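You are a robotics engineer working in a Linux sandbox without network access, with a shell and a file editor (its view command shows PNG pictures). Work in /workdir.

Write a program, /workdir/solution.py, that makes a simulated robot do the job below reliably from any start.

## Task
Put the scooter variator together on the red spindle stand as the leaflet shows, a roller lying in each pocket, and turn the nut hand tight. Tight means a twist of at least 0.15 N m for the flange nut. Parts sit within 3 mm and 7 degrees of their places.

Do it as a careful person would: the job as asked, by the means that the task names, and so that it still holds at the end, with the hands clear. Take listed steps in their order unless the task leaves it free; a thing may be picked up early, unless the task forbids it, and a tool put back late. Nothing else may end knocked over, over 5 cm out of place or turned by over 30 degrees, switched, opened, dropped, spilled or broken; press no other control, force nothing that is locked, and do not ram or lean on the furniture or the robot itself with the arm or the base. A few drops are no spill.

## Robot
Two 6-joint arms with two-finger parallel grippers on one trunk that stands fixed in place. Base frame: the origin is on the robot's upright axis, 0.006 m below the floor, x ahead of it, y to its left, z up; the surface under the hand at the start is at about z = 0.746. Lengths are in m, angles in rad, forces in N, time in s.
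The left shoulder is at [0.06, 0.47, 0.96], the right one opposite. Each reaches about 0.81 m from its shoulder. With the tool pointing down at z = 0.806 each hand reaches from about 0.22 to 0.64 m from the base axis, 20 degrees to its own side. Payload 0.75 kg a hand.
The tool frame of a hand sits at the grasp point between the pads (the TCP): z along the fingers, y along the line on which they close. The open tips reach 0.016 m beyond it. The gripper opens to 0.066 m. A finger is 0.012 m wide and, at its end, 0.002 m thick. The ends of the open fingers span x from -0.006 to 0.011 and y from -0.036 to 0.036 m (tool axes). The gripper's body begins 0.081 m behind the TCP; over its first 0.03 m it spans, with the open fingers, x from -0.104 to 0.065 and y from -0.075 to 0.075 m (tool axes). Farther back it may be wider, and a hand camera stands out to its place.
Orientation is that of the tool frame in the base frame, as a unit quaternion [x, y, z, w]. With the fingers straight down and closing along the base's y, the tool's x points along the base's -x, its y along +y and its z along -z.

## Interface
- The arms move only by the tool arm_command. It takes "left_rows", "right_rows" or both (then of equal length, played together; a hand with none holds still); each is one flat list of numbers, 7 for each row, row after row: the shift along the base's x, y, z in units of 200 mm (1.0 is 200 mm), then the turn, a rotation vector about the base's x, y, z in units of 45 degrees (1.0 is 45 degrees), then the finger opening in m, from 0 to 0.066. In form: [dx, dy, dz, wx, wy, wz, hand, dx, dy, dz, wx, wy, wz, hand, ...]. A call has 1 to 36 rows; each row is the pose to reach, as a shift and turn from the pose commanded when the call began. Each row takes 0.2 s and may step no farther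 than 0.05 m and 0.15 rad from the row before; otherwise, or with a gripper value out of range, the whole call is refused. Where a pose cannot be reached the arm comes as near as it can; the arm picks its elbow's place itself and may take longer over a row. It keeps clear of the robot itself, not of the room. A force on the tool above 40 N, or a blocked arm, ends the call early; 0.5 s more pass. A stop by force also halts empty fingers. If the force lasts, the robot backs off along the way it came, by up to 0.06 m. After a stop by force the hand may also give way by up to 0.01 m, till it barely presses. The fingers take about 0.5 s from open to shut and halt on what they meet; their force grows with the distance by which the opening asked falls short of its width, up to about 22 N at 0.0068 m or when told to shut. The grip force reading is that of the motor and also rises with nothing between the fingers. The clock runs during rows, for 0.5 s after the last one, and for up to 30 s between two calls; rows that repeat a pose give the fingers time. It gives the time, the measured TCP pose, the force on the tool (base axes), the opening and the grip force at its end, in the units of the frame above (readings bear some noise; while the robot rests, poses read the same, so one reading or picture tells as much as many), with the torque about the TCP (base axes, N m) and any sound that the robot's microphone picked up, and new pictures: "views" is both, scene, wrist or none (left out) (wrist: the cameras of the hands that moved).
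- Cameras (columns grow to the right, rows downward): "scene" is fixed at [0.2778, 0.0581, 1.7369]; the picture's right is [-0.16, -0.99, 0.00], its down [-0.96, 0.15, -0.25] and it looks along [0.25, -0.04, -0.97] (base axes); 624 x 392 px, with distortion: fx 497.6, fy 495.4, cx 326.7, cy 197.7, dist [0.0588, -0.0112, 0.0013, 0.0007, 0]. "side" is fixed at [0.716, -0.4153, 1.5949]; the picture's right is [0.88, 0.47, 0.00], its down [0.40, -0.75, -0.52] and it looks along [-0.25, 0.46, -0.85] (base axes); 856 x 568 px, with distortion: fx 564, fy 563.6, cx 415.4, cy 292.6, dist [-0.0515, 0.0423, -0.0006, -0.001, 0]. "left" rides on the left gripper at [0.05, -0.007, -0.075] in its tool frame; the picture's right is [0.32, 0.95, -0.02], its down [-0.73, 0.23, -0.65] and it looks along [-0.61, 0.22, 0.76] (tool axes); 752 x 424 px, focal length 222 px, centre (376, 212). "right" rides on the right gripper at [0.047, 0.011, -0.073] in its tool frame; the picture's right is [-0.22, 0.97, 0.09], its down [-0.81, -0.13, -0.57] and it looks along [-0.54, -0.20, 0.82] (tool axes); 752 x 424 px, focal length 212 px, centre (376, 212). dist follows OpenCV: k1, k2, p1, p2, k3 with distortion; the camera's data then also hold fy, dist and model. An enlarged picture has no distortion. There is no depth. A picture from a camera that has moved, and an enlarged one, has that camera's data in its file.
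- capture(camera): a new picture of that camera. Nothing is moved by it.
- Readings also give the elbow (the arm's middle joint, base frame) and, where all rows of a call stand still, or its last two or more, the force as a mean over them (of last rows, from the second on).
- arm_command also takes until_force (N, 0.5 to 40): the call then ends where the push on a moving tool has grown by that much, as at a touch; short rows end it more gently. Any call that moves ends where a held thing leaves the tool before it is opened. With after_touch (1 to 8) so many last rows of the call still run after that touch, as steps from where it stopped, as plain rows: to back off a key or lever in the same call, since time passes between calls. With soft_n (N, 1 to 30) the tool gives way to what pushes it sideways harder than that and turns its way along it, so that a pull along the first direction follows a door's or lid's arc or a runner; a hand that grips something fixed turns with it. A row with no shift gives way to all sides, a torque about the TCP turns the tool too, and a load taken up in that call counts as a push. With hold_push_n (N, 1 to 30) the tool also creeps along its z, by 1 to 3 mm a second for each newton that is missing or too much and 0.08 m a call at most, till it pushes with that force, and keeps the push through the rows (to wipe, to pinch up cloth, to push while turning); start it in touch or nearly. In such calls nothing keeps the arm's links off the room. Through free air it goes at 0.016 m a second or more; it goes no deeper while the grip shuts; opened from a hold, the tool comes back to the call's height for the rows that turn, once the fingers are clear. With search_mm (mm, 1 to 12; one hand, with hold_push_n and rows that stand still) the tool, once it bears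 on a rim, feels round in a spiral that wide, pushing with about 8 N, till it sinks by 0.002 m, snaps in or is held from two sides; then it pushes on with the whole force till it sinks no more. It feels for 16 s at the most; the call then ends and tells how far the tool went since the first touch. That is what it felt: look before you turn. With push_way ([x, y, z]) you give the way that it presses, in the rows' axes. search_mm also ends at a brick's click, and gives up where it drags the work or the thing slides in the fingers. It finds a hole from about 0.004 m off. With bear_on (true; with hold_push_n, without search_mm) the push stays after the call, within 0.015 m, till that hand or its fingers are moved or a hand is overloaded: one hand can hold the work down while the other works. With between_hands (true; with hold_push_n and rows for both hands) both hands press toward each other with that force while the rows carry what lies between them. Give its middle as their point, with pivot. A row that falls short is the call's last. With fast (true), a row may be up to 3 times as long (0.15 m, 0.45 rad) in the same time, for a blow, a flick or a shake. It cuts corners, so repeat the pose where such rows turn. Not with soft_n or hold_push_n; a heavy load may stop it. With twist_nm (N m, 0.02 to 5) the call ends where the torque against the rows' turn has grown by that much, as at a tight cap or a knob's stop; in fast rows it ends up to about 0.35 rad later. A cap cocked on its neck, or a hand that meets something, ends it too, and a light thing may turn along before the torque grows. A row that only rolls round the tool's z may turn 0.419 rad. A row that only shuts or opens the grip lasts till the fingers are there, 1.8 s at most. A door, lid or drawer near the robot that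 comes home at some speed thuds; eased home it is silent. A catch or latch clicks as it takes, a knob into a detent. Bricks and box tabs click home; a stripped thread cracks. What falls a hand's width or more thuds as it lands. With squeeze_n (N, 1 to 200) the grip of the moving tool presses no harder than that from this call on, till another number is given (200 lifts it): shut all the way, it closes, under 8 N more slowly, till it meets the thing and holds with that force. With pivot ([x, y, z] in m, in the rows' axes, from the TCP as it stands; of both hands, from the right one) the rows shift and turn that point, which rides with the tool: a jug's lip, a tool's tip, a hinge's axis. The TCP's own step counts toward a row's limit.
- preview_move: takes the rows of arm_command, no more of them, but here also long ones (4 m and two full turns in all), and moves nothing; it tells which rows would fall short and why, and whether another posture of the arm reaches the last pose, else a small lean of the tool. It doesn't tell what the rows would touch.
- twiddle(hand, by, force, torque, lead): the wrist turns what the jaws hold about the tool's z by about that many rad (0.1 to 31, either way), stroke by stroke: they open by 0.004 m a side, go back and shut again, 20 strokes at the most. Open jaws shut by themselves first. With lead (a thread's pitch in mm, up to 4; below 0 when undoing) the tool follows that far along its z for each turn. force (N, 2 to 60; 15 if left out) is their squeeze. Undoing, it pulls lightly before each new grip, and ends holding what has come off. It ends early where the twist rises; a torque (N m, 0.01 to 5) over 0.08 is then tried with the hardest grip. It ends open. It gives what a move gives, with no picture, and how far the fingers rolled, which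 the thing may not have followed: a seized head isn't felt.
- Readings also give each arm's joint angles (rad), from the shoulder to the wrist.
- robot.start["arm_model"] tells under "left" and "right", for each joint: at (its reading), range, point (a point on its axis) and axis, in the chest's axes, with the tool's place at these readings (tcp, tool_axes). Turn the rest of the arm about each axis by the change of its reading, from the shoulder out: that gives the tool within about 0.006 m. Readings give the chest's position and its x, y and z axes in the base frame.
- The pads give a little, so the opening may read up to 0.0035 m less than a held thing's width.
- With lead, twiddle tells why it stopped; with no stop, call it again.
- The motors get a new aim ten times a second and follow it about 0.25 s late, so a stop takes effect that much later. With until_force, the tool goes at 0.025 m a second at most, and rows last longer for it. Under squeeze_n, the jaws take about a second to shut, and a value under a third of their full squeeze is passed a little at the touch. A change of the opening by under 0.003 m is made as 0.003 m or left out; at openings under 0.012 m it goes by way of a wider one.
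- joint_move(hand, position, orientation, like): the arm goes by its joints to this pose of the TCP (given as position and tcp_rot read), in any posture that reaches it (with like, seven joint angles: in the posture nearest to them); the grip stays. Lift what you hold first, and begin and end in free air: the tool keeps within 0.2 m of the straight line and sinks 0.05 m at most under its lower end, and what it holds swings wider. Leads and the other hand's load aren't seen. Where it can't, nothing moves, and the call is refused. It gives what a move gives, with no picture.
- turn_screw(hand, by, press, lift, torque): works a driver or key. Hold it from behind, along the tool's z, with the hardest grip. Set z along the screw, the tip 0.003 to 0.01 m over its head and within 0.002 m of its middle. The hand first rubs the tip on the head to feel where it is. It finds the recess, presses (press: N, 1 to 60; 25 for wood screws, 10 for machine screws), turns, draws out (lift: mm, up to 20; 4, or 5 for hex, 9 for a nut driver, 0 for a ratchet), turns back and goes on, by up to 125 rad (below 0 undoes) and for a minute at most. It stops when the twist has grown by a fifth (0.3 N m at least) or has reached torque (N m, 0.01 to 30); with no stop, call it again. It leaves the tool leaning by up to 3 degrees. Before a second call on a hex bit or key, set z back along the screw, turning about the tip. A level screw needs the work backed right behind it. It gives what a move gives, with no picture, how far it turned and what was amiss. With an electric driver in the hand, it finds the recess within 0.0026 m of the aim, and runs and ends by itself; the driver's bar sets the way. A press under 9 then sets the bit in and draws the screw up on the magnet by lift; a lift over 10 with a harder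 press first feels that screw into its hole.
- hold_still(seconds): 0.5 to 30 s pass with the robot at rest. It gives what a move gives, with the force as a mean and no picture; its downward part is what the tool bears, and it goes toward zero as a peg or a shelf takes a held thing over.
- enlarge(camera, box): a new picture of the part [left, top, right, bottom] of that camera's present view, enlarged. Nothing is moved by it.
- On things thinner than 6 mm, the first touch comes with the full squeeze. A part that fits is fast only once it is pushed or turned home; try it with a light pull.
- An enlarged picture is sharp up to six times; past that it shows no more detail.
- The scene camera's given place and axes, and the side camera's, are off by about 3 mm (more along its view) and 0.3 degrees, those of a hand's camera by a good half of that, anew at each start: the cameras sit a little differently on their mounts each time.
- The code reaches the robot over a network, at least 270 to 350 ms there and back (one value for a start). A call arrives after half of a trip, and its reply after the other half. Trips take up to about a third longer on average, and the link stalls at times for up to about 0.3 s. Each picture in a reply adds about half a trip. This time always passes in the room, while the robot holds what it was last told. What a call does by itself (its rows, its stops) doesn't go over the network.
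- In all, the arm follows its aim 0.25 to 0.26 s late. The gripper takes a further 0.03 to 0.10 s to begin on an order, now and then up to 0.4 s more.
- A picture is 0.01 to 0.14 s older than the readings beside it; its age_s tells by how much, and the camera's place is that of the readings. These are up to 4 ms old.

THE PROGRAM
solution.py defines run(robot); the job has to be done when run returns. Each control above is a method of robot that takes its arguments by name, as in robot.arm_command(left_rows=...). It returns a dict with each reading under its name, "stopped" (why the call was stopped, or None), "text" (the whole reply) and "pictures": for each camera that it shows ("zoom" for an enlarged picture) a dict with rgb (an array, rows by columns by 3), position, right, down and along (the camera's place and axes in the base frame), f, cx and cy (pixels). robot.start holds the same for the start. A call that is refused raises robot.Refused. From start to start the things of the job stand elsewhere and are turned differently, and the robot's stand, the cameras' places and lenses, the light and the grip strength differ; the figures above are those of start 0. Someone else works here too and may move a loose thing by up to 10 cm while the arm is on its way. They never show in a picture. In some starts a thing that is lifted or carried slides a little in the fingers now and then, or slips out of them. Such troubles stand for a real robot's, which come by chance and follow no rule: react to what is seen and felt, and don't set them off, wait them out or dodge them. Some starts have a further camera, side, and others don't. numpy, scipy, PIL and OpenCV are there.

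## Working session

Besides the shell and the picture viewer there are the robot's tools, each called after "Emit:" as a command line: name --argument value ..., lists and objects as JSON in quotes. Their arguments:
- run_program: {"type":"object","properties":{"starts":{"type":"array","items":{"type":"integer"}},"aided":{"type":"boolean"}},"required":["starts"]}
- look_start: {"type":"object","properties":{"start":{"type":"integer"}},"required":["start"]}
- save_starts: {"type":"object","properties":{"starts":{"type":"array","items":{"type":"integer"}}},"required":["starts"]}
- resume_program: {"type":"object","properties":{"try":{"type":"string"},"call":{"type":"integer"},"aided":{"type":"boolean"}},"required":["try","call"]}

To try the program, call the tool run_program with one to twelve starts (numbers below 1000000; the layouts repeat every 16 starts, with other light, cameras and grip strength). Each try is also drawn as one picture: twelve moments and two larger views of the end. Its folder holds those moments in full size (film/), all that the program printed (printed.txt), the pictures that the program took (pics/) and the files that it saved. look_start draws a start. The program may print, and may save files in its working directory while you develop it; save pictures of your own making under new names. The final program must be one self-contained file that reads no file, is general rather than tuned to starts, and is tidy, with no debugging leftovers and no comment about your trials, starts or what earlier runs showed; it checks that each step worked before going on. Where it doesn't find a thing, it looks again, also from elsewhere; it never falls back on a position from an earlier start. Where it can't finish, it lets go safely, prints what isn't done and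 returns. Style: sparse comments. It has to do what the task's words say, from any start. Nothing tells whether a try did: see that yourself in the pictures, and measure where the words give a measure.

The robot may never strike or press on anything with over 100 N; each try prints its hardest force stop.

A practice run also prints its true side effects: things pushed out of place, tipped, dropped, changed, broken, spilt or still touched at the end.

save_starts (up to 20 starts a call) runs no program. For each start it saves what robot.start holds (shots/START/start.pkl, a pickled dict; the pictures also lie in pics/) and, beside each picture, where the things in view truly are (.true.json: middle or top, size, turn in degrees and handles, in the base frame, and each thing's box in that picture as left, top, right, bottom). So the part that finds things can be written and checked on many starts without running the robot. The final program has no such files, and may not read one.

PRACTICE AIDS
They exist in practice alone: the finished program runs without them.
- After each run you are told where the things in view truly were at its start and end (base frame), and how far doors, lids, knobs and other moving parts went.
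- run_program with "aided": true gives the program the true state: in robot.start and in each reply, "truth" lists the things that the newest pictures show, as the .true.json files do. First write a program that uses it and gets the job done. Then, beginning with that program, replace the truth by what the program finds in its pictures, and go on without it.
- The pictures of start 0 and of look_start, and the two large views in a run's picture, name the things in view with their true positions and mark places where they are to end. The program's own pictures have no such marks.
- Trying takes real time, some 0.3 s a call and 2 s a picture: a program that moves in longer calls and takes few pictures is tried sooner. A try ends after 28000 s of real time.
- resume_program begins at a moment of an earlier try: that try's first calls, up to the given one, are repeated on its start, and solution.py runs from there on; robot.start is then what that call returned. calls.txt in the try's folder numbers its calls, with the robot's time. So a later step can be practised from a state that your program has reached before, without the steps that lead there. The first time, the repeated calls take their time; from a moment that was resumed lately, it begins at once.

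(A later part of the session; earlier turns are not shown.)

View /workdir/pics/a.png

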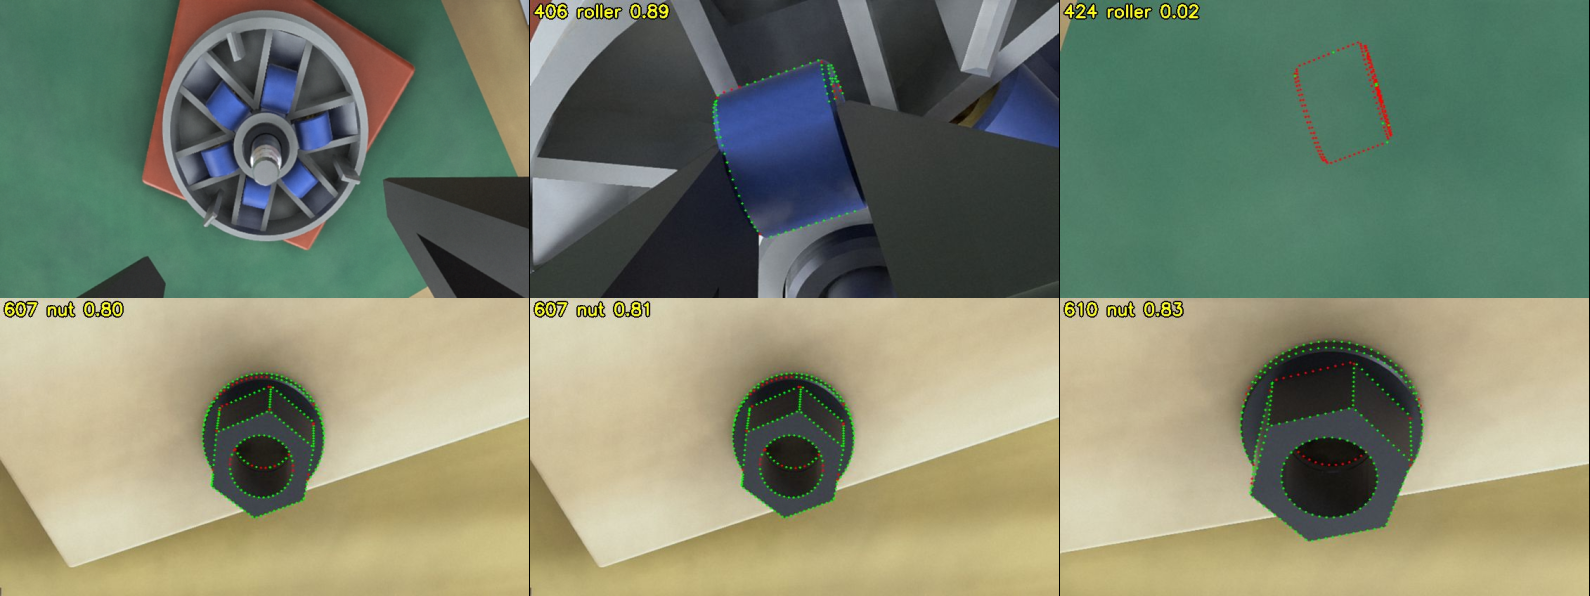

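```bash
cd /workdir && ls && wc -l src/*.py && cat src/h_bench.py
```

```text
build.py
exp
mont.py
picof.py
pics
runs
sb.sh
shots
solution.py
src
start0
survey.py
survey.txt
survey2.py
tr.sh
   91 src/a_geom.py
  117 src/b_shape.py
  128 src/c_parts.py
  240 src/d_vision.py
  279 src/e_arm.py
  114 src/g_survey.py
  493 src/h_bench.py
  411 src/i_job.py
 1873 total


# ---------------------------------------------------------------- the bench

WORK_PLACE = np.array([0.32, 0.0])   # both hands reach the spindle from straight above here
PLINTH = np.array([(x, y, z) for x, z in product((0.11, 0.15, 0.185, 0.207), (0.765, 0.795, 0.825, 0.85))
                   for y in np.arange(-0.5, 0.5, 0.012) if x > 0.2 or z > 0.84])   # the robot's own base, with a margin
LIKELY, SURE = 0.95, 1.2   # qualities of a fit


def cheapest(options, surcharge, name, least=8.0):
    """The option (cost, ...) whose cost is least with a surcharge that is only worked out where it matters."""
    best = None
    for cost, *option in sorted(options, key=lambda option: option[0]):
        if cost >= least:
            break
        cost += surcharge(*option)
        if cost < least:
            best, least = option, cost
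    if best is None:
        raise Trouble(f'the arm cannot get at the {name}')
    trace('cheapest', name, least)
    return best


class Part:
    def __init__(self, kind, T, quality=SURE, seat=None):
        self.kind, self.T, self.quality, self.seat = kind, T, quality, seat
        self.hold = None


class Bench:
    """What is known of the stand and the parts, and the ways to look at them."""

    def __init__(self, robot):
        self.robot = robot
        self.arms = [Arm(robot, 'left'), Arm(robot, 'right')]
        self.arm, self.witness = self.arms[0], None
        self.rescale(NOMINAL_SCALE)
        self.stand, self.spin, self.table = None, 0.0, 0.746
        self.sightings, self.stand_places, self.calibrated, self.misfit = [], [], [], 0.0
        self.loose, self.fitted, self.tour, self.tight, self.attempt = [], [], [], False, 0

    def rescale(self, scale):
        self.scale, self.k, self.shapes = scale, scale * MM, part_shapes(scale)

    @property
    def axle(self):
        """The stand's frame, turned with the sheave."""
        return pose(rot(EZ * self.spin), self.stand[:3, 3])

    def on_stand(self, kind):
        return [part for part in self.fitted if part.kind == kind]

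    def middle(self, part):
        return apply(part.T, self.shapes[part.kind].centre)

    def lying_about(self, kind):
        return [part for part in self.loose if part.kind == kind]

    def undone(self):
        return [kind for kind, count in COUNTS.items() if len(self.on_stand(kind)) < count]

    def missing(self, kind):
        return sum(part.kind == kind and part.quality >= SURE for part in self.loose + self.fitted) < COUNTS[kind]

    # ------------------------------------------------------------ getting about

    def park(self, arm):
        self.travel(arm, pose(attitude(-arm.sign * 70 * DEG), [0.2, arm.sign * 0.33, 1.0]))

    def switch(self, arm):
        if arm is not self.arm:
            self.park(self.arm)
            self.arm = arm
        return arm

    def arm_for(self, point):
        """Gives the turn to the arm that gets at a point more easily."""
        if abs(point[1]) < 0.07 and apart(point, self.arm.chain.shoulder) < 0.58:
            return self.arm
        return self.switch(min(self.arms, key=lambda arm: apart(point, arm.chain.shoulder)))

    def travel(self, arm, T, height=0.16, step=0.026):
        def raised(A):
            return arm.within_reach(shifted(A, EZ * max(0, self.table + height - A[2, 3])), 0.012)

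        if arm.T[2, 3] < self.table + height - 0.01:
            arm.line(raised(arm.T), 0.7 * step)
        if arm.adrift:
            arm.sync()
        arm.swing(raised(T), step)
        if norm(gap(arm.T, T)[:3]) > 0.01:
            arm.line(T, 0.6 * step)

    def facing(self, arm, point, distance, turn=0.0, tilt=0.0):
        while tilt < 65 * DEG:
            R = attitude(arm.bearing(point), tilt) @ rot(EZ * turn)
            T = pose(R, point - R @ (TIP + EZ * distance))
            if arm.slack(T) > 0.025:
                return T
            tilt += 3 * DEG
        raise Trouble('a place to look at is out of reach')

    def overlook(self, arm, point, radius):
        """A picture of a spot from well above, with the fingers out of the way."""
        for tilt in np.arange(0, 65, 3) * DEG:
            R = attitude(arm.bearing(point), tilt)
            T = pose(R, point - R @ (arm.mount[:3, 3] + 0.32 * rot(-EY * 13 * DEG) @ EZ))
            if arm.slack(T) > 0.03:
                break
        arm.order = WIDE
        self.travel(arm, arm.within_reach(T))
        return arm.look(point, radius)

    # ------------------------------------------------------------ the stand

    def assembly(self, veil=None):
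        """The stand with its parts; a large part that may or may not be on it is named as the veil."""
        foot = self.shapes['spindle' if self.on_stand('sheave') else 'stand']
        veils = [(self.shapes[veil], spun(0, LEVEL[veil] * self.k))] if veil in LARGE else []
        return Group([(foot, np.eye(4))] + [(self.shapes[p.kind], p.seat) for p in self.fitted if p.kind != 'roller'], veils)

    def past_stand(self, view):
        """The same view, for things that the stand may hide in part."""
        view.blockers = view.blockers + [(self.assembly(), self.axle)]
        return view

    def note_stand(self, T):
        self.spin, self.witness = heading(T[:3, 0]), self.arm
        self.stand = pose(self.stand[:3, :3] if self.on_stand('sheave') else rot(EZ * self.spin), T[:3, 3])
        for part in self.fitted:
            part.T = self.axle @ part.seat

    def find_stand(self, arm, veil=None):
        near = [] if self.stand is None else [self.stand[:2, 3]]
        for x, y in near + [(0.5, 0), (0.38, 0), (0.6, 0), (0.5, 0.15), (0.5, -0.15), (0.28, 0)]:
            wide = self.overlook(arm, np.array([x, y, self.table]), 1)
            for point in red_patches(wide, self.table + 0.015)[:3]:
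                view = arm.look(point + 0.015 * EZ, 0.1)
                guesses = [pose(rot(EZ * a * DEG), wide.on_level(wide.project(point), point[2] + z) - 0.015 * EZ)
                           for a in range(0, 120 if self.on_stand('sheave') else 90, 5) for z in (-0.024, 0, 0.024)]
                fit = locate(view, self.assembly(veil), guesses, 0.04, stiffness(0.03, 5 * DEG), 8)
                if fit.score > 0.55 and fit.count > 100:
                    self.note_stand(fit.T)
                    self.stand_places.append(self.stand)
                    return
        raise Trouble('the stand is nowhere to be seen')

    def sight_stand(self, arm, distance, turn=0.0, tilt=0.0):
        """Adds a sighting of the bare stand to the calibration."""
        for _ in range(3):
            centre = apply(self.stand, (0, 0, 0.03))
            arm.order = WIDE
            self.travel(arm, self.facing(arm, centre, distance, turn, tilt))
            first = not any(seen[0] is arm for seen in self.sightings)
            view = arm.look(centre, 0.1 if first else 0.085)
            guesses = [self.stand @ spun(a * DEG, z) for a in range(-12, 13, 4) for z in (-0.01, 0, 0.01)]
            fit = locate(view, self.shapes['stand'], guesses, 0.06 if first else 0.03, stiffness(0.03, 5 * DEG))
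            if fit.score > 0.55:
                seen = inv(view.T) @ fit.T
                seen[:3, 3] /= self.scale
                self.sightings.append([arm, arm.q, seen, len(self.stand_places) - 1])
                if not self.calibrate():
                    self.stand_places.append(pose(rot(EZ * heading(fit.T[:3, 0])), fit.T[:3, 3]))
                    self.sightings[-1][3] += 1
                    self.calibrate()
                return
            self.find_stand(arm)
        raise Trouble('the stand does not show clearly')

    def calibrate(self):
        """Fits the joints' offsets, the parts' scale and the stand's places to the sightings; tells if they agree."""
        def take(x):
            for arm, own in zip(self.arms, x[2:30].reshape(2, 14)):
                arm.offsets, arm.shift = own[:6] * [0.7, 0.7, 0.7, 2.5, 2.5, 4] * DEG, own[6:9] * 5 * MM
                arm.bend = moved(np.eye(4), np.r_[own[9:12] * 1.2 * MM, own[12:] * 0.4 * DEG, 0])
            places = [moved(T, np.r_[own[:2] * 0.1, self.table + 0.05 * x[1] - T[2, 3], 0, 0, own[2]])
                      for T, own in zip(self.stand_places, x[30:].reshape(-1, 3))]
            return NOMINAL_SCALE + 0.025 * x[0], places

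        def misses(x):
            scale, places = take(x)
            gaps = [gap(places[i], arm.pose_at(q) @ arm.mount @ pose(seen[:3, :3], seen[:3, 3] * scale))
                    for arm, q, seen, i in self.sightings]
            return np.r_[np.ravel(gaps / np.repeat([0.5 * MM, 0.2 * DEG], 3)), x]

        result = least_squares(misses, np.zeros(30 + 3 * len(self.stand_places)), method='lm', xtol=1e-3, ftol=1e-3)
        scale, places = take(result.x)
        trace('cal', 2 * result.cost, scale, places[-1][:3, 3] * 1e3)
        self.rescale(scale)
        self.note_stand(places[-1])
        self.table = self.stand[2, 3]
        before, self.misfit = self.misfit, 2 * result.cost
        return self.misfit < before + 25

    def check_stand(self, arm, *blockers, veil=None, doubt=4 * MM):
        """Looks at the stand from where the hand is; what shows of it corrects its place."""
        view, model = arm.look(apply(self.stand, (0, 0, 0.055)), 0.07), self.assembly(veil)
        view.blockers += blockers
        if blockers and len(view.shown(model, self.axle)[0]) < 100:
            return view
        guesses = [self.axle @ spun(a * DEG) for a in (-6, 0, 6)]
        fit = locate(view, model, guesses, 4 * doubt, stiffness(doubt, [1.3 * doubt, 1.3 * doubt, 20 * doubt]), 3)
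        if fit.score < 0.45:
            raise Trouble('the stand is not where it was')
        self.note_stand(fit.T)
        return view

    def visit_stand(self, arm, veil=None):
        for attempt in range(3):
            if attempt:
                self.find_stand(arm, veil)
            arm.order = WIDE
            self.travel(arm, self.facing(arm, apply(self.stand, (0, 0, 96 * self.k)), 0.052), 0.145)
            with suppress(Trouble):
                return self.check_stand(arm, veil=veil, doubt=(4 + 2 * attempt) * MM)
        raise Trouble('the stand does not show clearly')

    def fetch_stand(self):
        """Pulls the stand to the work place."""
        def look():
            return self.visit_stand(arm) if self.calibrated[1:] else self.sight_stand(arm, 0.105)

        for attempt in range(8):
            if apart(self.stand[:3, 3], WORK_PLACE) < (0.015 if attempt else 0.025):
                return
            arm = self.arm_for(self.stand[:3, 3])
            if not any(seen[0] is arm for seen in self.sightings):
                self.sight_stand(arm, 0.17)
            before, goal = self.stand[:3, 3], self.next_stop(arm, WORK_PLACE)
            look()
            if apart(before, self.stand[:3, 3]) < 0.015:
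                self.drag(arm, goal)
                look()
        raise Trouble('the stand does not come within reach')

    def next_stop(self, arm, goal):
        """Where to pull the stand on its way to a goal so that it keeps to the bare mat."""
        here = self.stand[:2, 3]
        if apart(here, goal) < 0.05:
            return goal
        view = self.past_stand(self.overlook(arm, np.r_[(here + goal) / 2, self.table], 0.2))
        grid = np.mgrid[-40:41, -40:41, :1].reshape(3, -1).T * 0.005 + np.r_[(here + goal) / 2, self.table + 0.003]
        grid = grid[view.inside(view.project(grid)) & view.clear(grid) & (np.abs(apply(inv(self.stand), grid)).max(1) > 0.068)]
        colours = view.colours(grid)
        taken = grid[(colours[:, 1] < 1.15 * colours[:, 0]) & (redness(colours) < 0.11), :2]

        def scraping(stop):
            way = np.vstack([np.linspace(here, stop, 12), np.linspace(stop, goal, 12)])
            out = np.abs((taken[:, None] - way) @ self.stand[:2, :2]).max(2).min(1)
            return (np.maximum(0, 0.072 - out) ** 2).sum()

        aside = toward(heading(goal - here) + 90 * DEG)[:2]
        stops = [(0.0, goal)] + [(0.001 + 0.02 * abs(d), here + (goal - here) * share + aside * d)
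                                 for share in (0, 0.3, 0.6) for d in np.arange(-8, 9, 2) * 0.01 if d]
        trace('scraping', scraping(goal), min(scraping(stop) + cost for cost, stop in stops))
        return min(stops, key=lambda stop: stop[0] + scraping(stop[1]))[1]

    def drag(self, arm, goal):
        """Pulls the stand by its spindle, with a finger behind it as nearly as the arm's reach allows."""
        point = apply(self.stand, (0, 0, (90 if self.on_stand('plate') else 69 if self.fitted else 38) * self.k))
        way = np.r_[goal[:2] - point[:2], 0]
        options = []
        for yaw in arm.bearing(point) + np.arange(-90, 91, 5) * DEG:
            for tilt in np.arange(0, 49, 3) * DEG:
                R, skew = attitude(yaw, tilt), abs(toward(yaw) @ unit(way))
                past = toward(yaw) * 0.014 * np.sin(tilt)
                options.append((skew + 0.5 * tilt + 3 * max(0, tilt - 33 * DEG), pose(R, point + past - R @ TIP), skew))
        T, skew = cheapest(options, lambda T, _: 0 if arm.reaches(T) and arm.reaches(shifted(T, way)) else np.inf, 'stand')
        trace('drag', skew, angle_between(T[:3, 2], -EZ) / DEG, way * 1e3)
        arm.order = 0.045
        self.travel(arm, shifted(T, -T[:3, 2] * 0.09))
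        arm.line(shifted(T, -T[:3, 2] * 0.02))
        arm.line(T, 0.005)
        arm.settle(T, 1.5 * MM, 2 * MM, 2 * DEG, 5)
        arm.jaws(0)
        start = arm.T
        if arm.opening > 0.008:
            self.haul(arm, way * min(1, 0.02 / max(skew, 0.01) / norm(way)))
        self.note_stand(shifted(self.axle, np.r_[gap(start, arm.T)[:2], 0]))
        self.stand_places.append(self.stand)
        arm.jaws(WIDE)
        arm.line(shifted(arm.T, -arm.T[:3, 2] * 0.09))

    def haul(self, arm, way):
        start, along, pull = arm.T, unit(way), unit(way) * 5
        for _ in range(30):
            done = gap(start, arm.T)[:3] @ along
            if done > norm(way) - 0.004:
                break
            goal = shifted(start, along * min(done + 0.025, norm(way)))
            q = arm.joints_for(goal, arm.q)
            give = arm.chain.jacobian(q)[:3].T @ pull / [43, 265, 227, 78, 37, 10.4]
            aim = arm.chain.fk(arm.lead(q, np.clip((q - arm.q) / 0.004, -1, 1)) + give)
            arm.command([moved(arm.aim, gap(arm.aim, aim) * j / 4) for j in range(1, 5)])
            pull = pull + gap(arm.T, goal)[:3] * [80, 80, 40]
        arm.follow([arm.q], False)

    # ------------------------------------------------------------ the loose parts

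    def tiles(self, arm, bearings, distances):
        """Points on the table, in a zigzag of rays from the arm's shoulder."""
        points = [arm.chain.shoulder + toward(-arm.sign * bearing * DEG) * distance
                  for i, bearing in enumerate(bearings) for distance in distances[::(-1) ** i]]
        return [np.r_[point[:2], self.table] for point in points if point[0] > 0.2]

    def plan_tour(self, near):
        """Plans two rounds of the whole table from different viewpoints, beginning near a point."""
        self.tour = []
        for bearings, distances in (((-8, 17, 42, 64), (0.23, 0.35, 0.47, 0.59, 0.71)), ((5, 30, 54), (0.29, 0.41, 0.53, 0.65))):
            points = [p for arm in self.arms for p in self.tiles(arm, bearings, distances) if p[1] * arm.sign > -0.07]
            self.tour += sorted(points + [self.stand[:3, 3]], key=lambda p: apart(p, near) + 0.15 * (p[1] * near[1] < -0.005))

    def survey(self, arm, point, radius=0.095):
        view = self.past_stand(self.overlook(arm, point, radius))
        for large, size, most in ((True, 0.045, 4), (False, 0.012, 20)):
            kinds = [kind for kind in self.undone() if (kind in LARGE) == large]
            self.scan(arm, view, kinds, busy_spots(view, self.table + 0.018, size)[:most], self.table)
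        if apart(point, self.stand[:3, 3]) < 0.015 and self.missing(self.undone()[0]):
            self.search_stand(arm, self.undone()[0])

    def search_stand(self, arm, kind):
        """Looks for a part that has fallen onto the stand."""
        view = self.past_stand(self.overlook(arm, apply(self.stand, (0, 0, 0.03)), 0.12 if kind in LARGE else 0.09))
        grid = np.mgrid[-6:7, -6:7, :1].reshape(3, -1).T * 1.4 * min(self.shapes[kind].radius, 0.035)
        on_sheave = [(58, 0.06), (38, 0.045)] if self.on_stand('sheave') and kind != 'roller' else []
        for level, extent in on_sheave + [(14, 0.085)]:
            spots = apply(self.stand, grid[np.linalg.norm(grid, axis=1) < extent] + EZ * (level + 10) * self.k)
            self.scan(arm, view, [kind], spots if kind in LARGE else spots[view.clear(spots)], self.table + level * self.k)

    def rivals(self, view, part):
        """The known parts that a newly seen one may be taken for."""
        centre, radius = self.middle(part), self.shapes[part.kind].radius
        return [p for p in self.loose + self.fitted if norm(self.middle(p) - centre) < 0.013
                or p.kind == part.kind and view.apart(self.middle(p), centre) < 0.85 * radius]

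    def scan(self, arm, view, kinds, spots, floor):
        """Notes the parts that show at the spots of a view and again in an enlargement."""
        def likeliest(view, point):
            fits = {kind: recognise(view, kind, self.shapes[kind], point, floor, min(self.shapes[kind].radius, 0.035))
                    for kind in kinds if self.missing(kind)}
            kind = max(fits, key=lambda kind: fits[kind].quality)
            return Part(kind, fits[kind].T, fits[kind].quality)

        enlarged = []
        for spot in spots:
            if not any(map(self.missing, kinds)):
                return
            if any(p.quality >= SURE and apart(self.middle(p), spot) < self.shapes[p.kind].radius for p in self.loose):
                continue
            part = likeliest(view, spot)
            if part.quality < 0.75 or any(view.apart(self.middle(part), centre) < 0.003 for centre in enlarged):
                continue
            enlarged.append(self.middle(part))
            part = likeliest(self.past_stand(arm.look(enlarged[-1], self.shapes[part.kind].radius + 0.015)), enlarged[-1])
            if part.quality < LIKELY:
                continue
            rivals = self.rivals(view, part)
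            trace('seen', part.kind, part.quality, self.middle(part) * 1e3, angle_between(part.T[:3, 2], EZ) / DEG, [(p.kind, round(p.quality, 2)) for p in rivals])
            if all(p in self.loose and p.quality < part.quality for p in rivals):
                self.loose = [p for p in self.loose if p not in rivals] + [part]

    def find(self, kind):
        while not self.lying_about(kind):
            if not self.tour:
                raise Defeat(f'a {kind} is nowhere to be found')
            point = self.tour.pop(0)
            self.survey(self.arm_for(point), point)
        return max(self.lying_about(kind), key=lambda p: min(p.quality, SURE) - 0.1 * apart(p.T[:3, 3], self.stand[:3, 3]))

    def upended(self, arm, kind, T):
        """The same pose of a round part, taken with its upper or nearer end as its top and its y axis level."""
        centre = self.shapes[kind].centre
        up = EZ - 0.3 * toward(arm.bearing(T[:3, 3]))
        z = T[:3, 2] * np.sign(T[:3, 2] @ up)
        y = unit(np.cross(z, up if z[2] > 0.99 else EZ))
        return pose(np.c_[np.cross(y, z), y, z], apply(T, centre)) @ pose(None, -centre)

    def note_part(self, arm, part, fit):
        if fit.score < 0.5 or fit.quality < 0.75:
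            raise Trouble(f'the {part.kind} is not where it was')
        part.T = self.upended(arm, part.kind, fit.T) if part.kind in ROUND else fit.T

    def inspect(self, arm, part):
        """Sees from close by how a part lies; a doubtful one is first looked at from farther off."""
        shape, sure, turn = self.shapes[part.kind], part.quality >= SURE, (0, 0, 70, -70)[self.attempt % 4] * DEG
        for distance in (0.16, 0.085)[sure:]:
            centre = self.middle(part)
            foot = apply(part.T, shape.points)[:, 2].min()
            floor = foot - 0.006 if apart(centre, self.stand[:3, 3]) < 0.09 else self.table
            arm.order = WIDE
            self.travel(arm, self.facing(arm, centre + 0.4 * shape.radius * toward(arm.bearing(centre) - turn), distance, turn))
            view = self.past_stand(arm.look(centre, shape.radius * 0.85 + 0.018))
            anew = recognise(view, part.kind, shape, centre, floor, 0.014)
            same = locate(view, shape, [part.T], 0.008, stiffness(0.006, [DEG, DEG, 10 * DEG]))
            self.note_part(arm, part, same if sure and same.quality > 1 and same.support > 1.2 * anew.support else anew)

    def spot(self, arm, part):
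        shape, centre = self.shapes[part.kind], self.middle(part)
        view = self.past_stand(arm.look(centre, shape.radius * 0.85 + 0.008))
        guesses = [shifted(part.T, unit(view.eye - centre) * d) for d in (-0.005, 0, 0.005)]
        self.note_part(arm, part, locate(view, shape, guesses, 0.008, stiffness(0.006, 10 * DEG)))

    # ------------------------------------------------------------ the fitted parts

    def pocket(self, angle, radius, flip):
        return spun(angle * DEG, LEVEL['roller'] * self.k) @ pose(rot(EZ * flip * DEG) @ rot(-EY * 90 * DEG), EX * radius * self.k)

    def seats(self, kind):
        """The free places for such a part in the axle's frame."""
        level = LEVEL[kind] * self.k
        if kind == 'roller':
            seats = [self.pocket(a, 28, flip) for a in range(30, 360, 60) for flip in (90, -90)]
        elif kind == 'piece':
            seats = [spun(a * DEG, level) @ pose(None, EX * 40.4 * self.k) for a in (0, 120, 240)]
        else:
            return [spun(a * DEG, level) for a in range(0, 360, 120 if kind == 'plate' else 15)]
        return [seat for seat in seats if all(norm(gap(seat, p.seat)[:3]) > 0.012 for p in self.on_stand(kind))]

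    def entered(self, kind, T):
        """The seat toward which a part in that pose has already got some of the way, if any."""
        for seat in sorted(self.seats(kind), key=lambda seat: norm(gap(self.axle @ seat, T)[3:]))[:kind != 'roller']:
            miss = gap(self.axle @ seat, T)
            if norm(miss[:2]) < 0.005 and T[2, 2] > 0.9 and miss[2] < (ENTRIES[kind][0] - 2) * self.k:
                return seat
        return None

    def take_stock(self, arm, kind):
        """Sees which parts of a kind sit in their places; those that are on the stand amiss count as loose."""
        self.fitted = [part for part in self.fitted if part.kind != kind]
        self.loose = [part for part in self.loose if apart(self.middle(part), self.stand[:3, 3]) > 0.055]
        view = self.past_stand(self.visit_stand(arm, kind))
        if kind == 'roller':
            return self.check_pockets(arm, view)
        for seat in self.seats(kind)[:COUNTS[kind]]:
            self.check_seat(arm, view, kind, seat)

    def check_seat(self, arm, view, kind, seat):
        def plausible(fit):
            return colour_share(view, kind, apply(fit.T, body_points(shape))) > 0.4

        shape, home = self.shapes[kind], self.axle @ seat
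        guesses = [home @ spun(a * DEG, rise * self.k) for rise in np.arange(0, ENTRIES[kind][0], 5)
                   for a in ([0] if kind == 'piece' else SPINS[kind])]
        rough = locate(view, shape, guesses, 0.003, stiffness([MM, MM, 3 * MM], 5 * DEG), 8, plausible)
        if rough.score < 0.5:
            return
        view = self.past_stand(arm.look(apply(rough.T, shape.centre), shape.radius * 0.85 + 0.008))
        turn = wrap(heading(rough.T[:3, 0]) - heading(home[:3, 0]), 120 * DEG)
        fit = locate(view, shape, [rough.T, home @ spun(turn)], 0.002, stiffness([MM / 2, MM / 2, 3 * MM], 3 * DEG))
        turn = wrap(heading(fit.T[:3, 0]) - heading(home[:3, 0]), 120 * DEG)
        trace('RESULT', kind, fit.score, fit.closure, gap(home, fit.T)[:3] * 1e3, angle_between(fit.T[:3, 2], EZ) / DEG, turn / DEG)
        if fit.score < 0.5:
            return
        if (np.abs(gap(home, fit.T)[:3]).max() > 3 * MM or angle_between(fit.T[:3, 2], EZ) > 7 * DEG
                or kind == 'plate' and abs(turn) > 2 * DEG or kind == 'nut' and not self.tight):
            self.loose.append(Part(kind, fit.T))
            return
        if kind == 'sheave':
            self.spin += turn
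        elif kind in ('plate', 'nut'):
            seat = seat @ spun(turn)
        self.fitted.append(Part(kind, self.axle @ seat, seat=seat))

    def check_pockets(self, arm, view):
        """A pocket is filled where blue shows just as a roller at its bottom would; other blue is looked into."""
        blue = full_blue(view)
        back = np.array([9 * toward(a * DEG) + z * EZ for a in range(-50, 51, 10) for z in range(-5, 6)]) * self.k
        for angle in range(30, 360, 60):
            seat = self.pocket(angle, 25.6, 90)
            trace('pocket', angle, colour_share(view, 'roller', apply(self.axle @ seat, back)))
            if colour_share(view, 'roller', apply(self.axle @ seat, back)) > 0.6:
                self.fitted.append(Part('roller', self.axle @ seat, seat=seat))
                blue &= ~silhouette(view, apply(self.axle @ seat, self.shapes['roller'].points), 1.5 * MM)
        level = self.table + 55 * self.k
        _, _, stats, centres = cv2.connectedComponentsWithStats(blue.astype(np.uint8))
        for area, uv in zip(stats[1:, cv2.CC_STAT_AREA], centres[1:]):
            point = view.on_level(uv, level)
            if area > (4.5 * MM * view.f / view.depth(point)) ** 2 and apart(point, self.stand[:3, 3]) < 0.06:
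                trace('stray', area, point * 1e3)
                self.check_stray(arm, point)

    def check_stray(self, arm, point):
        view = self.past_stand(arm.look(point, 0.03))
        fit = max((recognise(view, 'roller', self.shapes['roller'], point, self.table + level * self.k, 0.008)
                   for level in (33, 46)), key=lambda fit: fit.support)
        if fit.quality < 0.8 or any(norm(gap(fit.T, p.T)[:3]) < 0.01 for p in self.lying_about('roller')):
            return
        under = [p for p in self.on_stand('roller') if apart(fit.T[:3, 3], p.T[:3, 3]) < 0.008]
        if not any(norm(gap(fit.T, p.T)[:3]) < 0.004 for p in under):
            self.fitted = [p for p in self.fitted if p not in under]
            self.loose.append(Part('roller', fit.T))
```

```bash
cd /workdir && cat src/i_job.py | head -c 29000
```

```text
# ---------------------------------------------------------------- the job

ROLL = 2.7   # the wrist's turn to either side for a stroke on the nut


class Job(Bench):
    def __init__(self, robot):
        super().__init__(robot)
        self.target = self.held = self.lost_at = None
        self.tried = []

    # ------------------------------------------------------------ choosing a grip

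    def grips(self, kind):
        """Ways to pinch a part: closing axis, width and whether the part can be put in when held so."""
        if kind == 'roller':
            return [(EZ, 14, True), (-EZ, 14, True)] + [(toward(a * DEG), 18, False) for a in range(0, 360, 30)]
        if kind == 'piece':
            return [(sign * axis, width, axis is EY) for axis, width in ((EY, 19), (EX, 11), (EZ, 16)) for sign in (1, -1)]
        angles = {'nut': range(0, 360, 60), 'sheave': range(30, 360, 60)}.get(kind, range(0, 360, 15))
        return [(toward(a * DEG), WIDTH[kind], True) for a in angles]

    def strain(self, arm, T, roll=0.0):
        """How awkward a tool pose is for the arm."""
        turn, slack = wrap(heading(-T[:3, 0]) - arm.bearing(T[:3, 3])), arm.slack(T)
        return 0.05 * abs(turn - roll) + 10 * max(0, 0.022 - slack) + 10 * (abs(turn) > 2.8 or slack < 0.012)

    def best_seat(self, arm, kind, hold):
        rise, roll = EZ * (ENTRIES[kind][0] + 10) * self.k, ROLL * (kind == 'nut')
        return min(((self.strain(arm, shifted(self.axle @ seat @ inv(hold), rise), roll), seat)
                    for seat in self.seats(kind)), key=lambda option: option[0])

    def obstacles(self, but):
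        things = [('stand', self.stand)] + [(p.kind, p.T) for p in self.loose + self.fitted if p is not but]
        return np.vstack([PLINTH] + [apply(T, self.shapes[kind].points[::3]) for kind, T in things])

    def crowding(self, T, hand, obstacles):
        """What the hand lacks of a safe distance from the table and from other things."""
        low = apply(T, HAND_CORNERS)[:, 2].min() - self.table
        return max(0, 0.004 - hand.distance(apply(inv(T), obstacles))) + 5 * max(0, 0.018 - low)

    def put_downs(self, kind, hold):
        """Ways to put a part so held on a level: cost, the tool's pose and the pose in which the part comes to rest."""
        def grounded(R):
            return pose(R, -R @ shape.centre * [1, 1, 0] - EZ * (shape.points @ R[2]).min())

        shape, ways = self.shapes[kind], []
        ups = [rot(EZ * a * DEG) @ up for up in RESTS[kind] for a in range(0, 360, 60 if kind == 'nut' and up[0] else 360)]
        for up in (up for up in ups if hold[2, :3] @ up < 0):
            R, amiss = upright(up), angle_between(up, ups[0])
            for lean in range(-ROCK[kind], ROCK[kind] + 1, 6):
                T = grounded(R @ rot(hold[1, :3] * lean * DEG)) @ inv(hold)
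                if T[2, 2] < -0.5 and apply(T, HAND_CORNERS)[:, 2].min() > 0.018:
                    ways.append((2 * amiss + 0.03 * abs(lean), T, grounded(R)))
        return ways

    def plan_grasp(self, arm, part, limit=8.0):
        """The tool's pose for a grasp, the width there, and whether the part can go straight to its seat."""
        def surcharge(T, width, direct):
            if not arm.reaches(T):
                return np.inf
            hold = self.levelled(kind, inv(T) @ part.T)
            if direct:
                sequel = min(self.best_seat(arm, kind, hold)[0], 2)
            else:
                sequel = 0.5 * min((way[0] for way in self.put_downs(kind, hold)), default=np.inf)
            return sequel + 150 * self.crowding(T, hands[width], obstacles)

        kind, centre, options = part.kind, self.middle(part), []
        pinch = apply(part.T, np.array(PINCH[kind]) * self.k) + 1.5 * MM * EZ * (kind == 'roller')
        top = part.T[:3, :3] @ RESTS[kind][0]
        skews = (0, -15, 15) if apart(centre, arm.chain.shoulder) > 0.66 else (0,)
        for (axis, width, fitting), skew in product(self.grips(kind), skews):
            y = rot(EZ * skew * DEG) @ part.T[:3, :3] @ axis
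            for tilt in np.arange(-57, 58, 3) * DEG if abs(y[2]) < 0.6 else ():
                z = rot(y * tilt) @ unit(y * y[2] - EZ)
                R = np.c_[np.cross(y, z), y, z]
                T = pose(R, pinch + y * ((centre - pinch) @ y) - R @ (TIP * [kind != 'nut', 1, 1]))
                lean = abs(np.arcsin(z @ part.T[:3, 2])) if kind == 'roller' else angle_between(z, -top)
                direct = fitting and not skew and lean <= LEAN[kind] * DEG
                cost = (lean if direct else 1.6 + 0.2 * lean + 0.2 * (not fitting)) + 0.3 * angle_between(z, -EZ)
                cost += self.strain(arm, T) + 0.04 * abs(skew) + 0.3 * sum((y @ before) ** 8 for before in self.tried)
                by_flange = kind == 'nut' and lean > 55 * DEG
                options.append((cost, T, (25 if by_flange else width) * self.k, direct))
        hands = {width: hand_shape(width + 0.01) for width in {option[2] for option in options}}
        obstacles = self.obstacles(part)
        T, width, direct = cheapest(options, surcharge, kind, limit)
        trace('grasp', kind, angle_between(T[:3, 2], -EZ) / DEG, arm.joints_for(T), direct, self.crowding(T, hands[width], obstacles))
        return T, width, direct

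    def stranded(self, arm, part):
        """Whether a part lies on its side so that the arm has no grasp with which to set it upright."""
        with suppress(Trouble):
            if abs(part.T[2, :3] @ RESTS[part.kind][0]) < 0.5:
                self.plan_grasp(arm, part, 2.9)
            return False
        return True

    def levelled(self, kind, hold):
        """A roller counts as turned about its axis so that the fingers come from its top."""
        return hold @ spun(heading(-hold[2, :3])) if kind == 'roller' else hold

    # ------------------------------------------------------------ picking

    def pick(self, arm, part):
        """Takes hold of a part. Tells whether it can go to its seat as it is held."""
        T = self.plan_grasp(arm, part)[0]
        arm.swing(arm.within_reach(shifted(T, -T[:3, 2] * 0.045 + 0.04 * EZ), 0.012))
        arm.line(shifted(T, -T[:3, 2] * 0.035))
        self.spot(arm, part)
        again, width, direct = self.plan_grasp(arm, part)
        if norm(gap(T, again)[3:]) > 0.4:
            arm.line(shifted(T, -T[:3, 2] * 0.08))
            arm.swing(shifted(again, -again[:3, 2] * 0.08))
        T, arm.order = again, width + 0.01
        self.tried.append(T[:3, 1])
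        arm.line(shifted(T, -T[:3, 2] * 0.016), 0.006)
        arm.settle(shifted(T, -T[:3, 2] * 0.016), 2 * MM, 4 * MM, 2 * DEG, 6)
        arm.line(shifted(T, -T[:3, 2] * 0.001), 0.004)
        self.pinch(arm, part, T, width, 0.003 if direct else 0.007)
        self.tried.pop()
        self.loose.remove(part)
        if self.entered(part.kind, part.T) is None:
            away = EZ * 2 if apart(self.middle(part), self.stand[:3, 3]) < 0.06 else EZ - arm.T[:3, 2]
            arm.line(shifted(arm.T, away * 0.012), 0.005)
            self.check_hold(arm, part)
        return direct

    def pinch(self, arm, part, T, width, excess=0.003):
        arm.settle(T, (0.6 if part.kind == 'nut' else 1.2) * MM, 1.2 * MM, 1.2 * DEG, 8)
        if norm(gap(arm.T, T)[:3]) > 0.006:
            raise Trouble(f'the fingers do not get round the {part.kind}')
        part.hold = inv(arm.T) @ part.T
        arm.jaws(0)
        trace('shut', arm.opening * 1e3, width * 1e3, arm.reply[arm.side + '_grip_force'], gap(T, arm.T)[:3] * 1e3, arm.reply[arm.side + '_force'])
        if not -0.003 < arm.opening - width < excess:
            raise Trouble(f'the grip missed the {part.kind}')
        self.held, arm.grip = part, arm.opening

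    def check_hold(self, arm, part):
        shape, before = self.shapes[part.kind], part.hold
        view = self.past_stand(arm.look(apply(arm.T @ before, shape.centre), shape.radius * 0.85 + 0.008))
        guesses = [arm.T @ pose(rot(EY * a * DEG), TIP) @ pose(None, -TIP) @ before for a in (-12, -6, 0, 6, 12)]
        fit = locate(view, shape, guesses, 0.006, stiffness(0.002, [3 * DEG, 10 * DEG, 5 * DEG], arm.T[:3, :3]))
        if fit.score > 0.45 and fit.count > 40:
            hold = inv(arm.T) @ fit.T
            if part.kind in ROUND:
                hold[:3, :3] = turn_onto(before[:3, 2], hold[:3, 2]) @ before[:3, :3]
            trace('hold change', gap(before, hold)[:3] * 1e3, gap(before, hold)[3:] / DEG)
            part.hold = hold
        part.hold = self.levelled(part.kind, part.hold)

    def carry(self, arm, part, T):
        """Takes the held part to a tool pose, no higher than the things on the way call for."""
        shape, obstacles = self.shapes[part.kind], self.obstacles(part)
        hang = max(A[2, 3] - apply(A @ part.hold, shape.points)[:, 2].min() for A in (arm.T, T))
        unknown = 0.06 if any(self.missing(kind) for kind in ('boss',) + LARGE if kind != part.kind) else 0.025
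        short = shifted(T, np.r_[unit(arm.T[:2, 3] - T[:2, 3]) * (0.09 + shape.radius), 0])
        for stop in (short, T)[apart(arm.T[:3, 3], T[:3, 3]) < 0.11 + shape.radius:]:
            way = np.linspace(arm.T[:2, 3], stop[:2, 3], 20)
            near = cdist(obstacles[:, :2], way).min(1) < shape.radius + 0.025
            height = obstacles[near, 2].max(initial=self.table + unknown) + hang + 0.015
            if stop is short:
                stop[2, 3] = height
            self.travel(arm, arm.within_reach(stop, 0.012), height - self.table, 0.018)

    def set_down(self, arm, part, room=0.04):
        """Puts the held part on the table within easy reach, as nearly upright as the grip allows."""
        def surcharge(T, rest):
            if not arm.reaches(T):
                return np.inf
            return 150 * self.crowding(T, hand, obstacles) + 1.5 * self.stranded(arm, Part(part.kind, rest))

        radius, ways = self.shapes[part.kind].radius, self.put_downs(part.kind, part.hold)
        obstacles, hand, options = self.obstacles(part), hand_shape(arm.opening + 0.012), []
        for x, y in product((0.33, 0.3), (0.15, 0.19, 0.23, 0.28)):
            spot = np.array([x - radius, arm.sign * y, self.table])
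            cramped = 20 * max(0, radius + room - cdist(obstacles[:, :2], [spot[:2]]).min())
            for (cost, *poses), yaw in product(ways, range(0, 360, 15)):
                T, rest = pose(rot(EZ * yaw * DEG), spot) @ poses
                options.append((cost + cramped + self.strain(arm, T), T, rest))
        T, rest = cheapest(options, surcharge, 'table')
        trace('set down', angle_between(T[:3, 2], -EZ) / DEG, arm.joints_for(T), rest[2, :3], rest[:3, 3] * 1e3, self.crowding(T, hand, obstacles))
        self.carry(arm, part, shifted(T, 0.018 * EZ))
        self.press(arm, T)
        part.T, part.quality, self.held = rest, SURE, None
        self.loose.append(part)
        arm.jaws(arm.opening + 0.012)
        arm.line(shifted(arm.T, 0.02 * EZ - arm.T[:3, 2] * 0.03), 0.006)

    # ------------------------------------------------------------ placing

    def press(self, arm, T):
        """Lowers the tool to a pose, with a light push if it is held up. Returns the height that remains."""
        extra = 0.0
        while extra < 0.0085:
            high = arm.T[2, 3] - T[2, 3]
            if high < 0.0008:
                break
            goal = max(high - 0.008, 0) if not extra else max(high - 0.003, 0) - extra
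            arm.line(shifted(T, EZ * goal), 0.003, learn=False)
            left = arm.T[2, 3] - T[2, 3]
            trace('press', goal * 1e3, gap(T, arm.T) * 1e3, arm.reply[arm.side + '_force'], arm.opening)
            extra = extra + 0.003 if high - left < 0.0015 else 0.0
        return arm.T[2, 3] - T[2, 3]

    def poised(self, part, rise):
        """The tool's pose that has the held part so high above its seat."""
        return self.axle @ shifted(part.seat, EZ * rise * self.k) @ inv(part.hold)

    def rise(self, arm, part):
        return (arm.T[2, 3] - self.poised(part, 0)[2, 3]) / self.k

    def insert(self, arm, part, entry, end):
        """Lines the held part up just above an entry and lowers it through."""
        for attempt in range(4):
            if attempt or self.rise(arm, part) > entry + 8 and part.kind == 'piece':
                arm.line(self.poised(part, entry + 5), 0.004)
            self.check_hold(arm, part)
            self.check_stand(arm, (self.shapes[part.kind], arm.T @ part.hold), doubt=(1 if part.kind in LARGE else 3) * MM)
            aside = toward(attempt * 2.6) * 0.8 * MM * (attempt > 1)
            height = entry + 3 if attempt else min(entry + 3, self.rise(arm, part) + 1)
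            arm.settle(shifted(self.poised(part, height), aside), 0.5 * MM, 1.8 * MM)
            trace('entry', entry, gap(self.poised(part, height), arm.T) * 1e3, arm.reply[arm.side + '_force'])
            if self.press(arm, shifted(self.poised(part, end), aside)) < 2 * MM:
                return
            self.check_hold(arm, part)
            if self.rise(arm, part) < end + 2:
                return
        raise Trouble(f'the {part.kind} does not go in')

    def place(self, arm, part):
        kind, entries, before = part.kind, ENTRIES[part.kind], len(self.fitted)
        part.seat = self.entered(kind, part.T)
        if part.seat is None:
            part.seat = self.best_seat(arm, kind, part.hold)[1]
            self.carry(arm, part, self.poised(part, entries[0] + 12))
        ends = [rise + 3 for rise in entries[1:]] + [{'roller': 5, 'nut': 7}.get(kind, 0)]
        for entry, end in zip(entries, ends):
            if not end or self.rise(arm, part) > end + 1:
                self.insert(arm, part, entry, end)
        if kind == 'nut':
            self.tighten(arm, part)
        self.let_go(arm)
        self.take_stock(arm, kind)
        if len(self.fitted) <= before:
            raise Trouble(f'the {kind} does not sit in its place')

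    def let_go(self, arm):
        self.held = None
        arm.jaws(arm.opening + 0.008)
        arm.line(arm.within_reach(shifted(arm.T, EZ * 0.028), 0.008), 0.005)

    def tighten(self, arm, part):
        """Screws the held nut down, stroke by stroke, until it stands up to the twist."""
        for _ in range(14):
            arm.line(shifted(arm.T, -EZ * max(0.0015, (self.rise(arm, part) - 4) * self.k)), learn=False)
            try:
                arm.roll(max(arm.q[5] + ROLL - 0.2, 0), PITCH, twist_nm=0.08)
                trace('stroke', self.rise(arm, part), arm.twist, arm.reply[arm.side + '_force'])
            except Stopped as stop:
                if 'torque' not in str(stop):
                    raise
                self.tight = self.pull_tight(arm)
                if self.tight:
                    return
            self.regrip(arm, part)
        raise Trouble('the nut does not get tight')

    def pull_tight(self, arm):
        twists = []
        while len(twists) < 16 and arm.q[5] > -ROLL - 0.2 and arm.opening < arm.grip + MM:
            arm.roll(0.06)
            twists.append(arm.twist)
            if len(twists) >= 3 and not 0.1 < np.mean(twists[-3:]) < 0.3:
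                break
        trace('twists', np.round(twists, 2).tolist(), arm.opening, arm.grip)
        return len(twists) >= 3 and np.mean(twists[-3:]) > 0.22

    def regrip(self, arm, part):
        """Opens, turns the wrist back and takes the nut by its flats again."""
        shape, T = self.shapes['nut'], arm.T @ part.hold
        arm.jaws(0.03)
        arm.roll(arm.q[5] - ROLL + 0.15)
        view = self.past_stand(arm.look(apply(T, shape.centre), 0.02))
        guesses = [pose(rot(EZ * a * DEG), T[:3, 3]) for a in range(0, 60, 10)]
        self.note_part(arm, part, locate(view, shape, guesses, 0.006, stiffness(0.003, [DEG, DEG, 8 * DEG])))
        self.note_stand(pose(self.axle[:3, :3], np.r_[part.T[:2, 3], self.stand[2, 3]]))
        yaw = heading(-arm.T[:3, 0]) - 0.2
        R = attitude(yaw + wrap(heading(part.T[:3, 1]) - yaw, 60 * DEG))
        part.T = pose(rot(EZ * heading(part.T[:3, 0])), part.T[:3, 3])
        self.pinch(arm, part, pose(R, part.T[:3, 3] + EZ * (PINCH['nut'][2] * self.k + TIP[2])), WIDTH['nut'] * self.k)

    # ------------------------------------------------------------ the course of the work

    def wake(self):
        for arm in self.arms:
            self.park(arm)
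        for arm in self.arms:
            for bearing in (30, 45, 15):
                arm.jaws(0.035)
                if arm.find_mount():
                    break
                self.overlook(self.switch(arm), self.tiles(arm, [bearing], [0.4])[0], 1)
        self.find_stand(self.arm)

    def get_bearings(self):
        """Calibrates each arm on the stand and looks its side of the table over."""
        while len(self.calibrated) < len(self.arms):
            self.fetch_stand()
            arm = self.switch(next(arm for arm in [self.arm] + self.arms if arm not in self.calibrated))
            for distance, turn, tilt in ((0.16, 0, 0), (0.1, -110, 0), (0.1, 110, 0), (0.12, 0, 25), (0.085, 0, 0)):
                self.sight_stand(arm, distance, turn * DEG, tilt * DEG)
                self.expect_stand_at_hand()
            for point in self.tiles(arm, (42, 17), (0.35, 0.47, 0.59, 0.71)):
                self.survey(arm, point)
            self.calibrated.append(arm)
        self.plan_tour(np.array([0.55, 0.2 * self.arm.sign]))

    def expect_stand_at_hand(self):
        if apart(self.stand[:3, 3], WORK_PLACE) > 0.035:
            raise Trouble('the stand has been moved')

    def build(self, count):
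        """Fits parts in the leaflet's order until so many are in place."""
        while len(self.fitted) < count:
            self.fetch_stand()
            part = self.find(self.undone()[0])
            trace('=====', part.kind, part.quality)
            arm = self.arm_for(self.middle(part))
            if self.witness is not arm:
                self.visit_stand(arm)
                self.expect_stand_at_hand()
            self.target = part
            self.take(arm, part)
            self.place(arm, part)
            self.target, self.tried = None, []

    def take(self, arm, part):
        """Gets a grip with which the part can be fitted, putting it down and taking it anew if need be."""
        for _ in range(6):
            self.inspect(arm, part)
            if self.pick(arm, part):
                return
            self.set_down(arm, part)
        raise Trouble(f'the {part.kind} cannot be got into a fitting grip')

    def free_hand(self):
        """Puts down what the working hand holds, or leaves it on its way to the seat, and draws back."""
        arm, part = self.arm, self.held
        arm.trim, arm.adrift = np.zeros(6), True
        if part and arm.holding and self.entered(part.kind, arm.T @ part.hold) is None:
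            self.check_hold(arm, part)
            self.set_down(arm, part, 0.12)
        else:
            if self.target in self.loose:
                self.loose.remove(self.target)
                self.lost_at = self.middle(self.target) if self.target.quality >= SURE else None
            elif self.target:
                self.lost_at = arm.T[:3, 3]
            self.target = None
            self.let_go(arm)
        self.target = None

    def recover(self):
        """After a setback, sees anew how things stand."""
        self.free_hand()
        kind = self.undone()[0]
        self.take_stock(self.arm, kind)
        if self.lost_at is not None and self.missing(kind):
            self.plan_tour(self.lost_at)
            self.survey(self.arm, np.r_[self.lost_at[:2], self.table], 0.12)
        self.lost_at = None

    def persist(self, step, remedy, tries):
        for attempt in range(tries):
            self.attempt = attempt
            try:
                if attempt:
                    remedy()
                return step()
            except (Trouble, self.robot.Refused, np.linalg.LinAlgError) as trouble:
                setback = str(trouble)
                trace('SETBACK', setback)
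        raise Defeat(setback)

    def work(self):
        self.persist(self.wake, self.free_hand, 4)
        self.persist(self.get_bearings, self.free_hand, 6)
        for count in range(sum(COUNTS.values())):
            trace(save(self, str(count)))
            self.persist(partial(self.build, count + 1), self.recover, 14)

    def withdraw(self):
        """Lets go safely and takes the hands away."""
        for step in [self.free_hand] * bool(self.undone()) + [lambda: self.park(self.arm)]:
            with suppress(Defeat):
                self.persist(step, lambda: self.let_go(self.arm), 3)


def run(robot):
    job = Job(robot)
    try:
        job.work()
        print('The variator is together and its nut is tight.')
    except Defeat as reason:
        print(f'Stopped, because {reason}. Not done: {", ".join(job.undone())}.')
    finally:
        job.withdraw()
```

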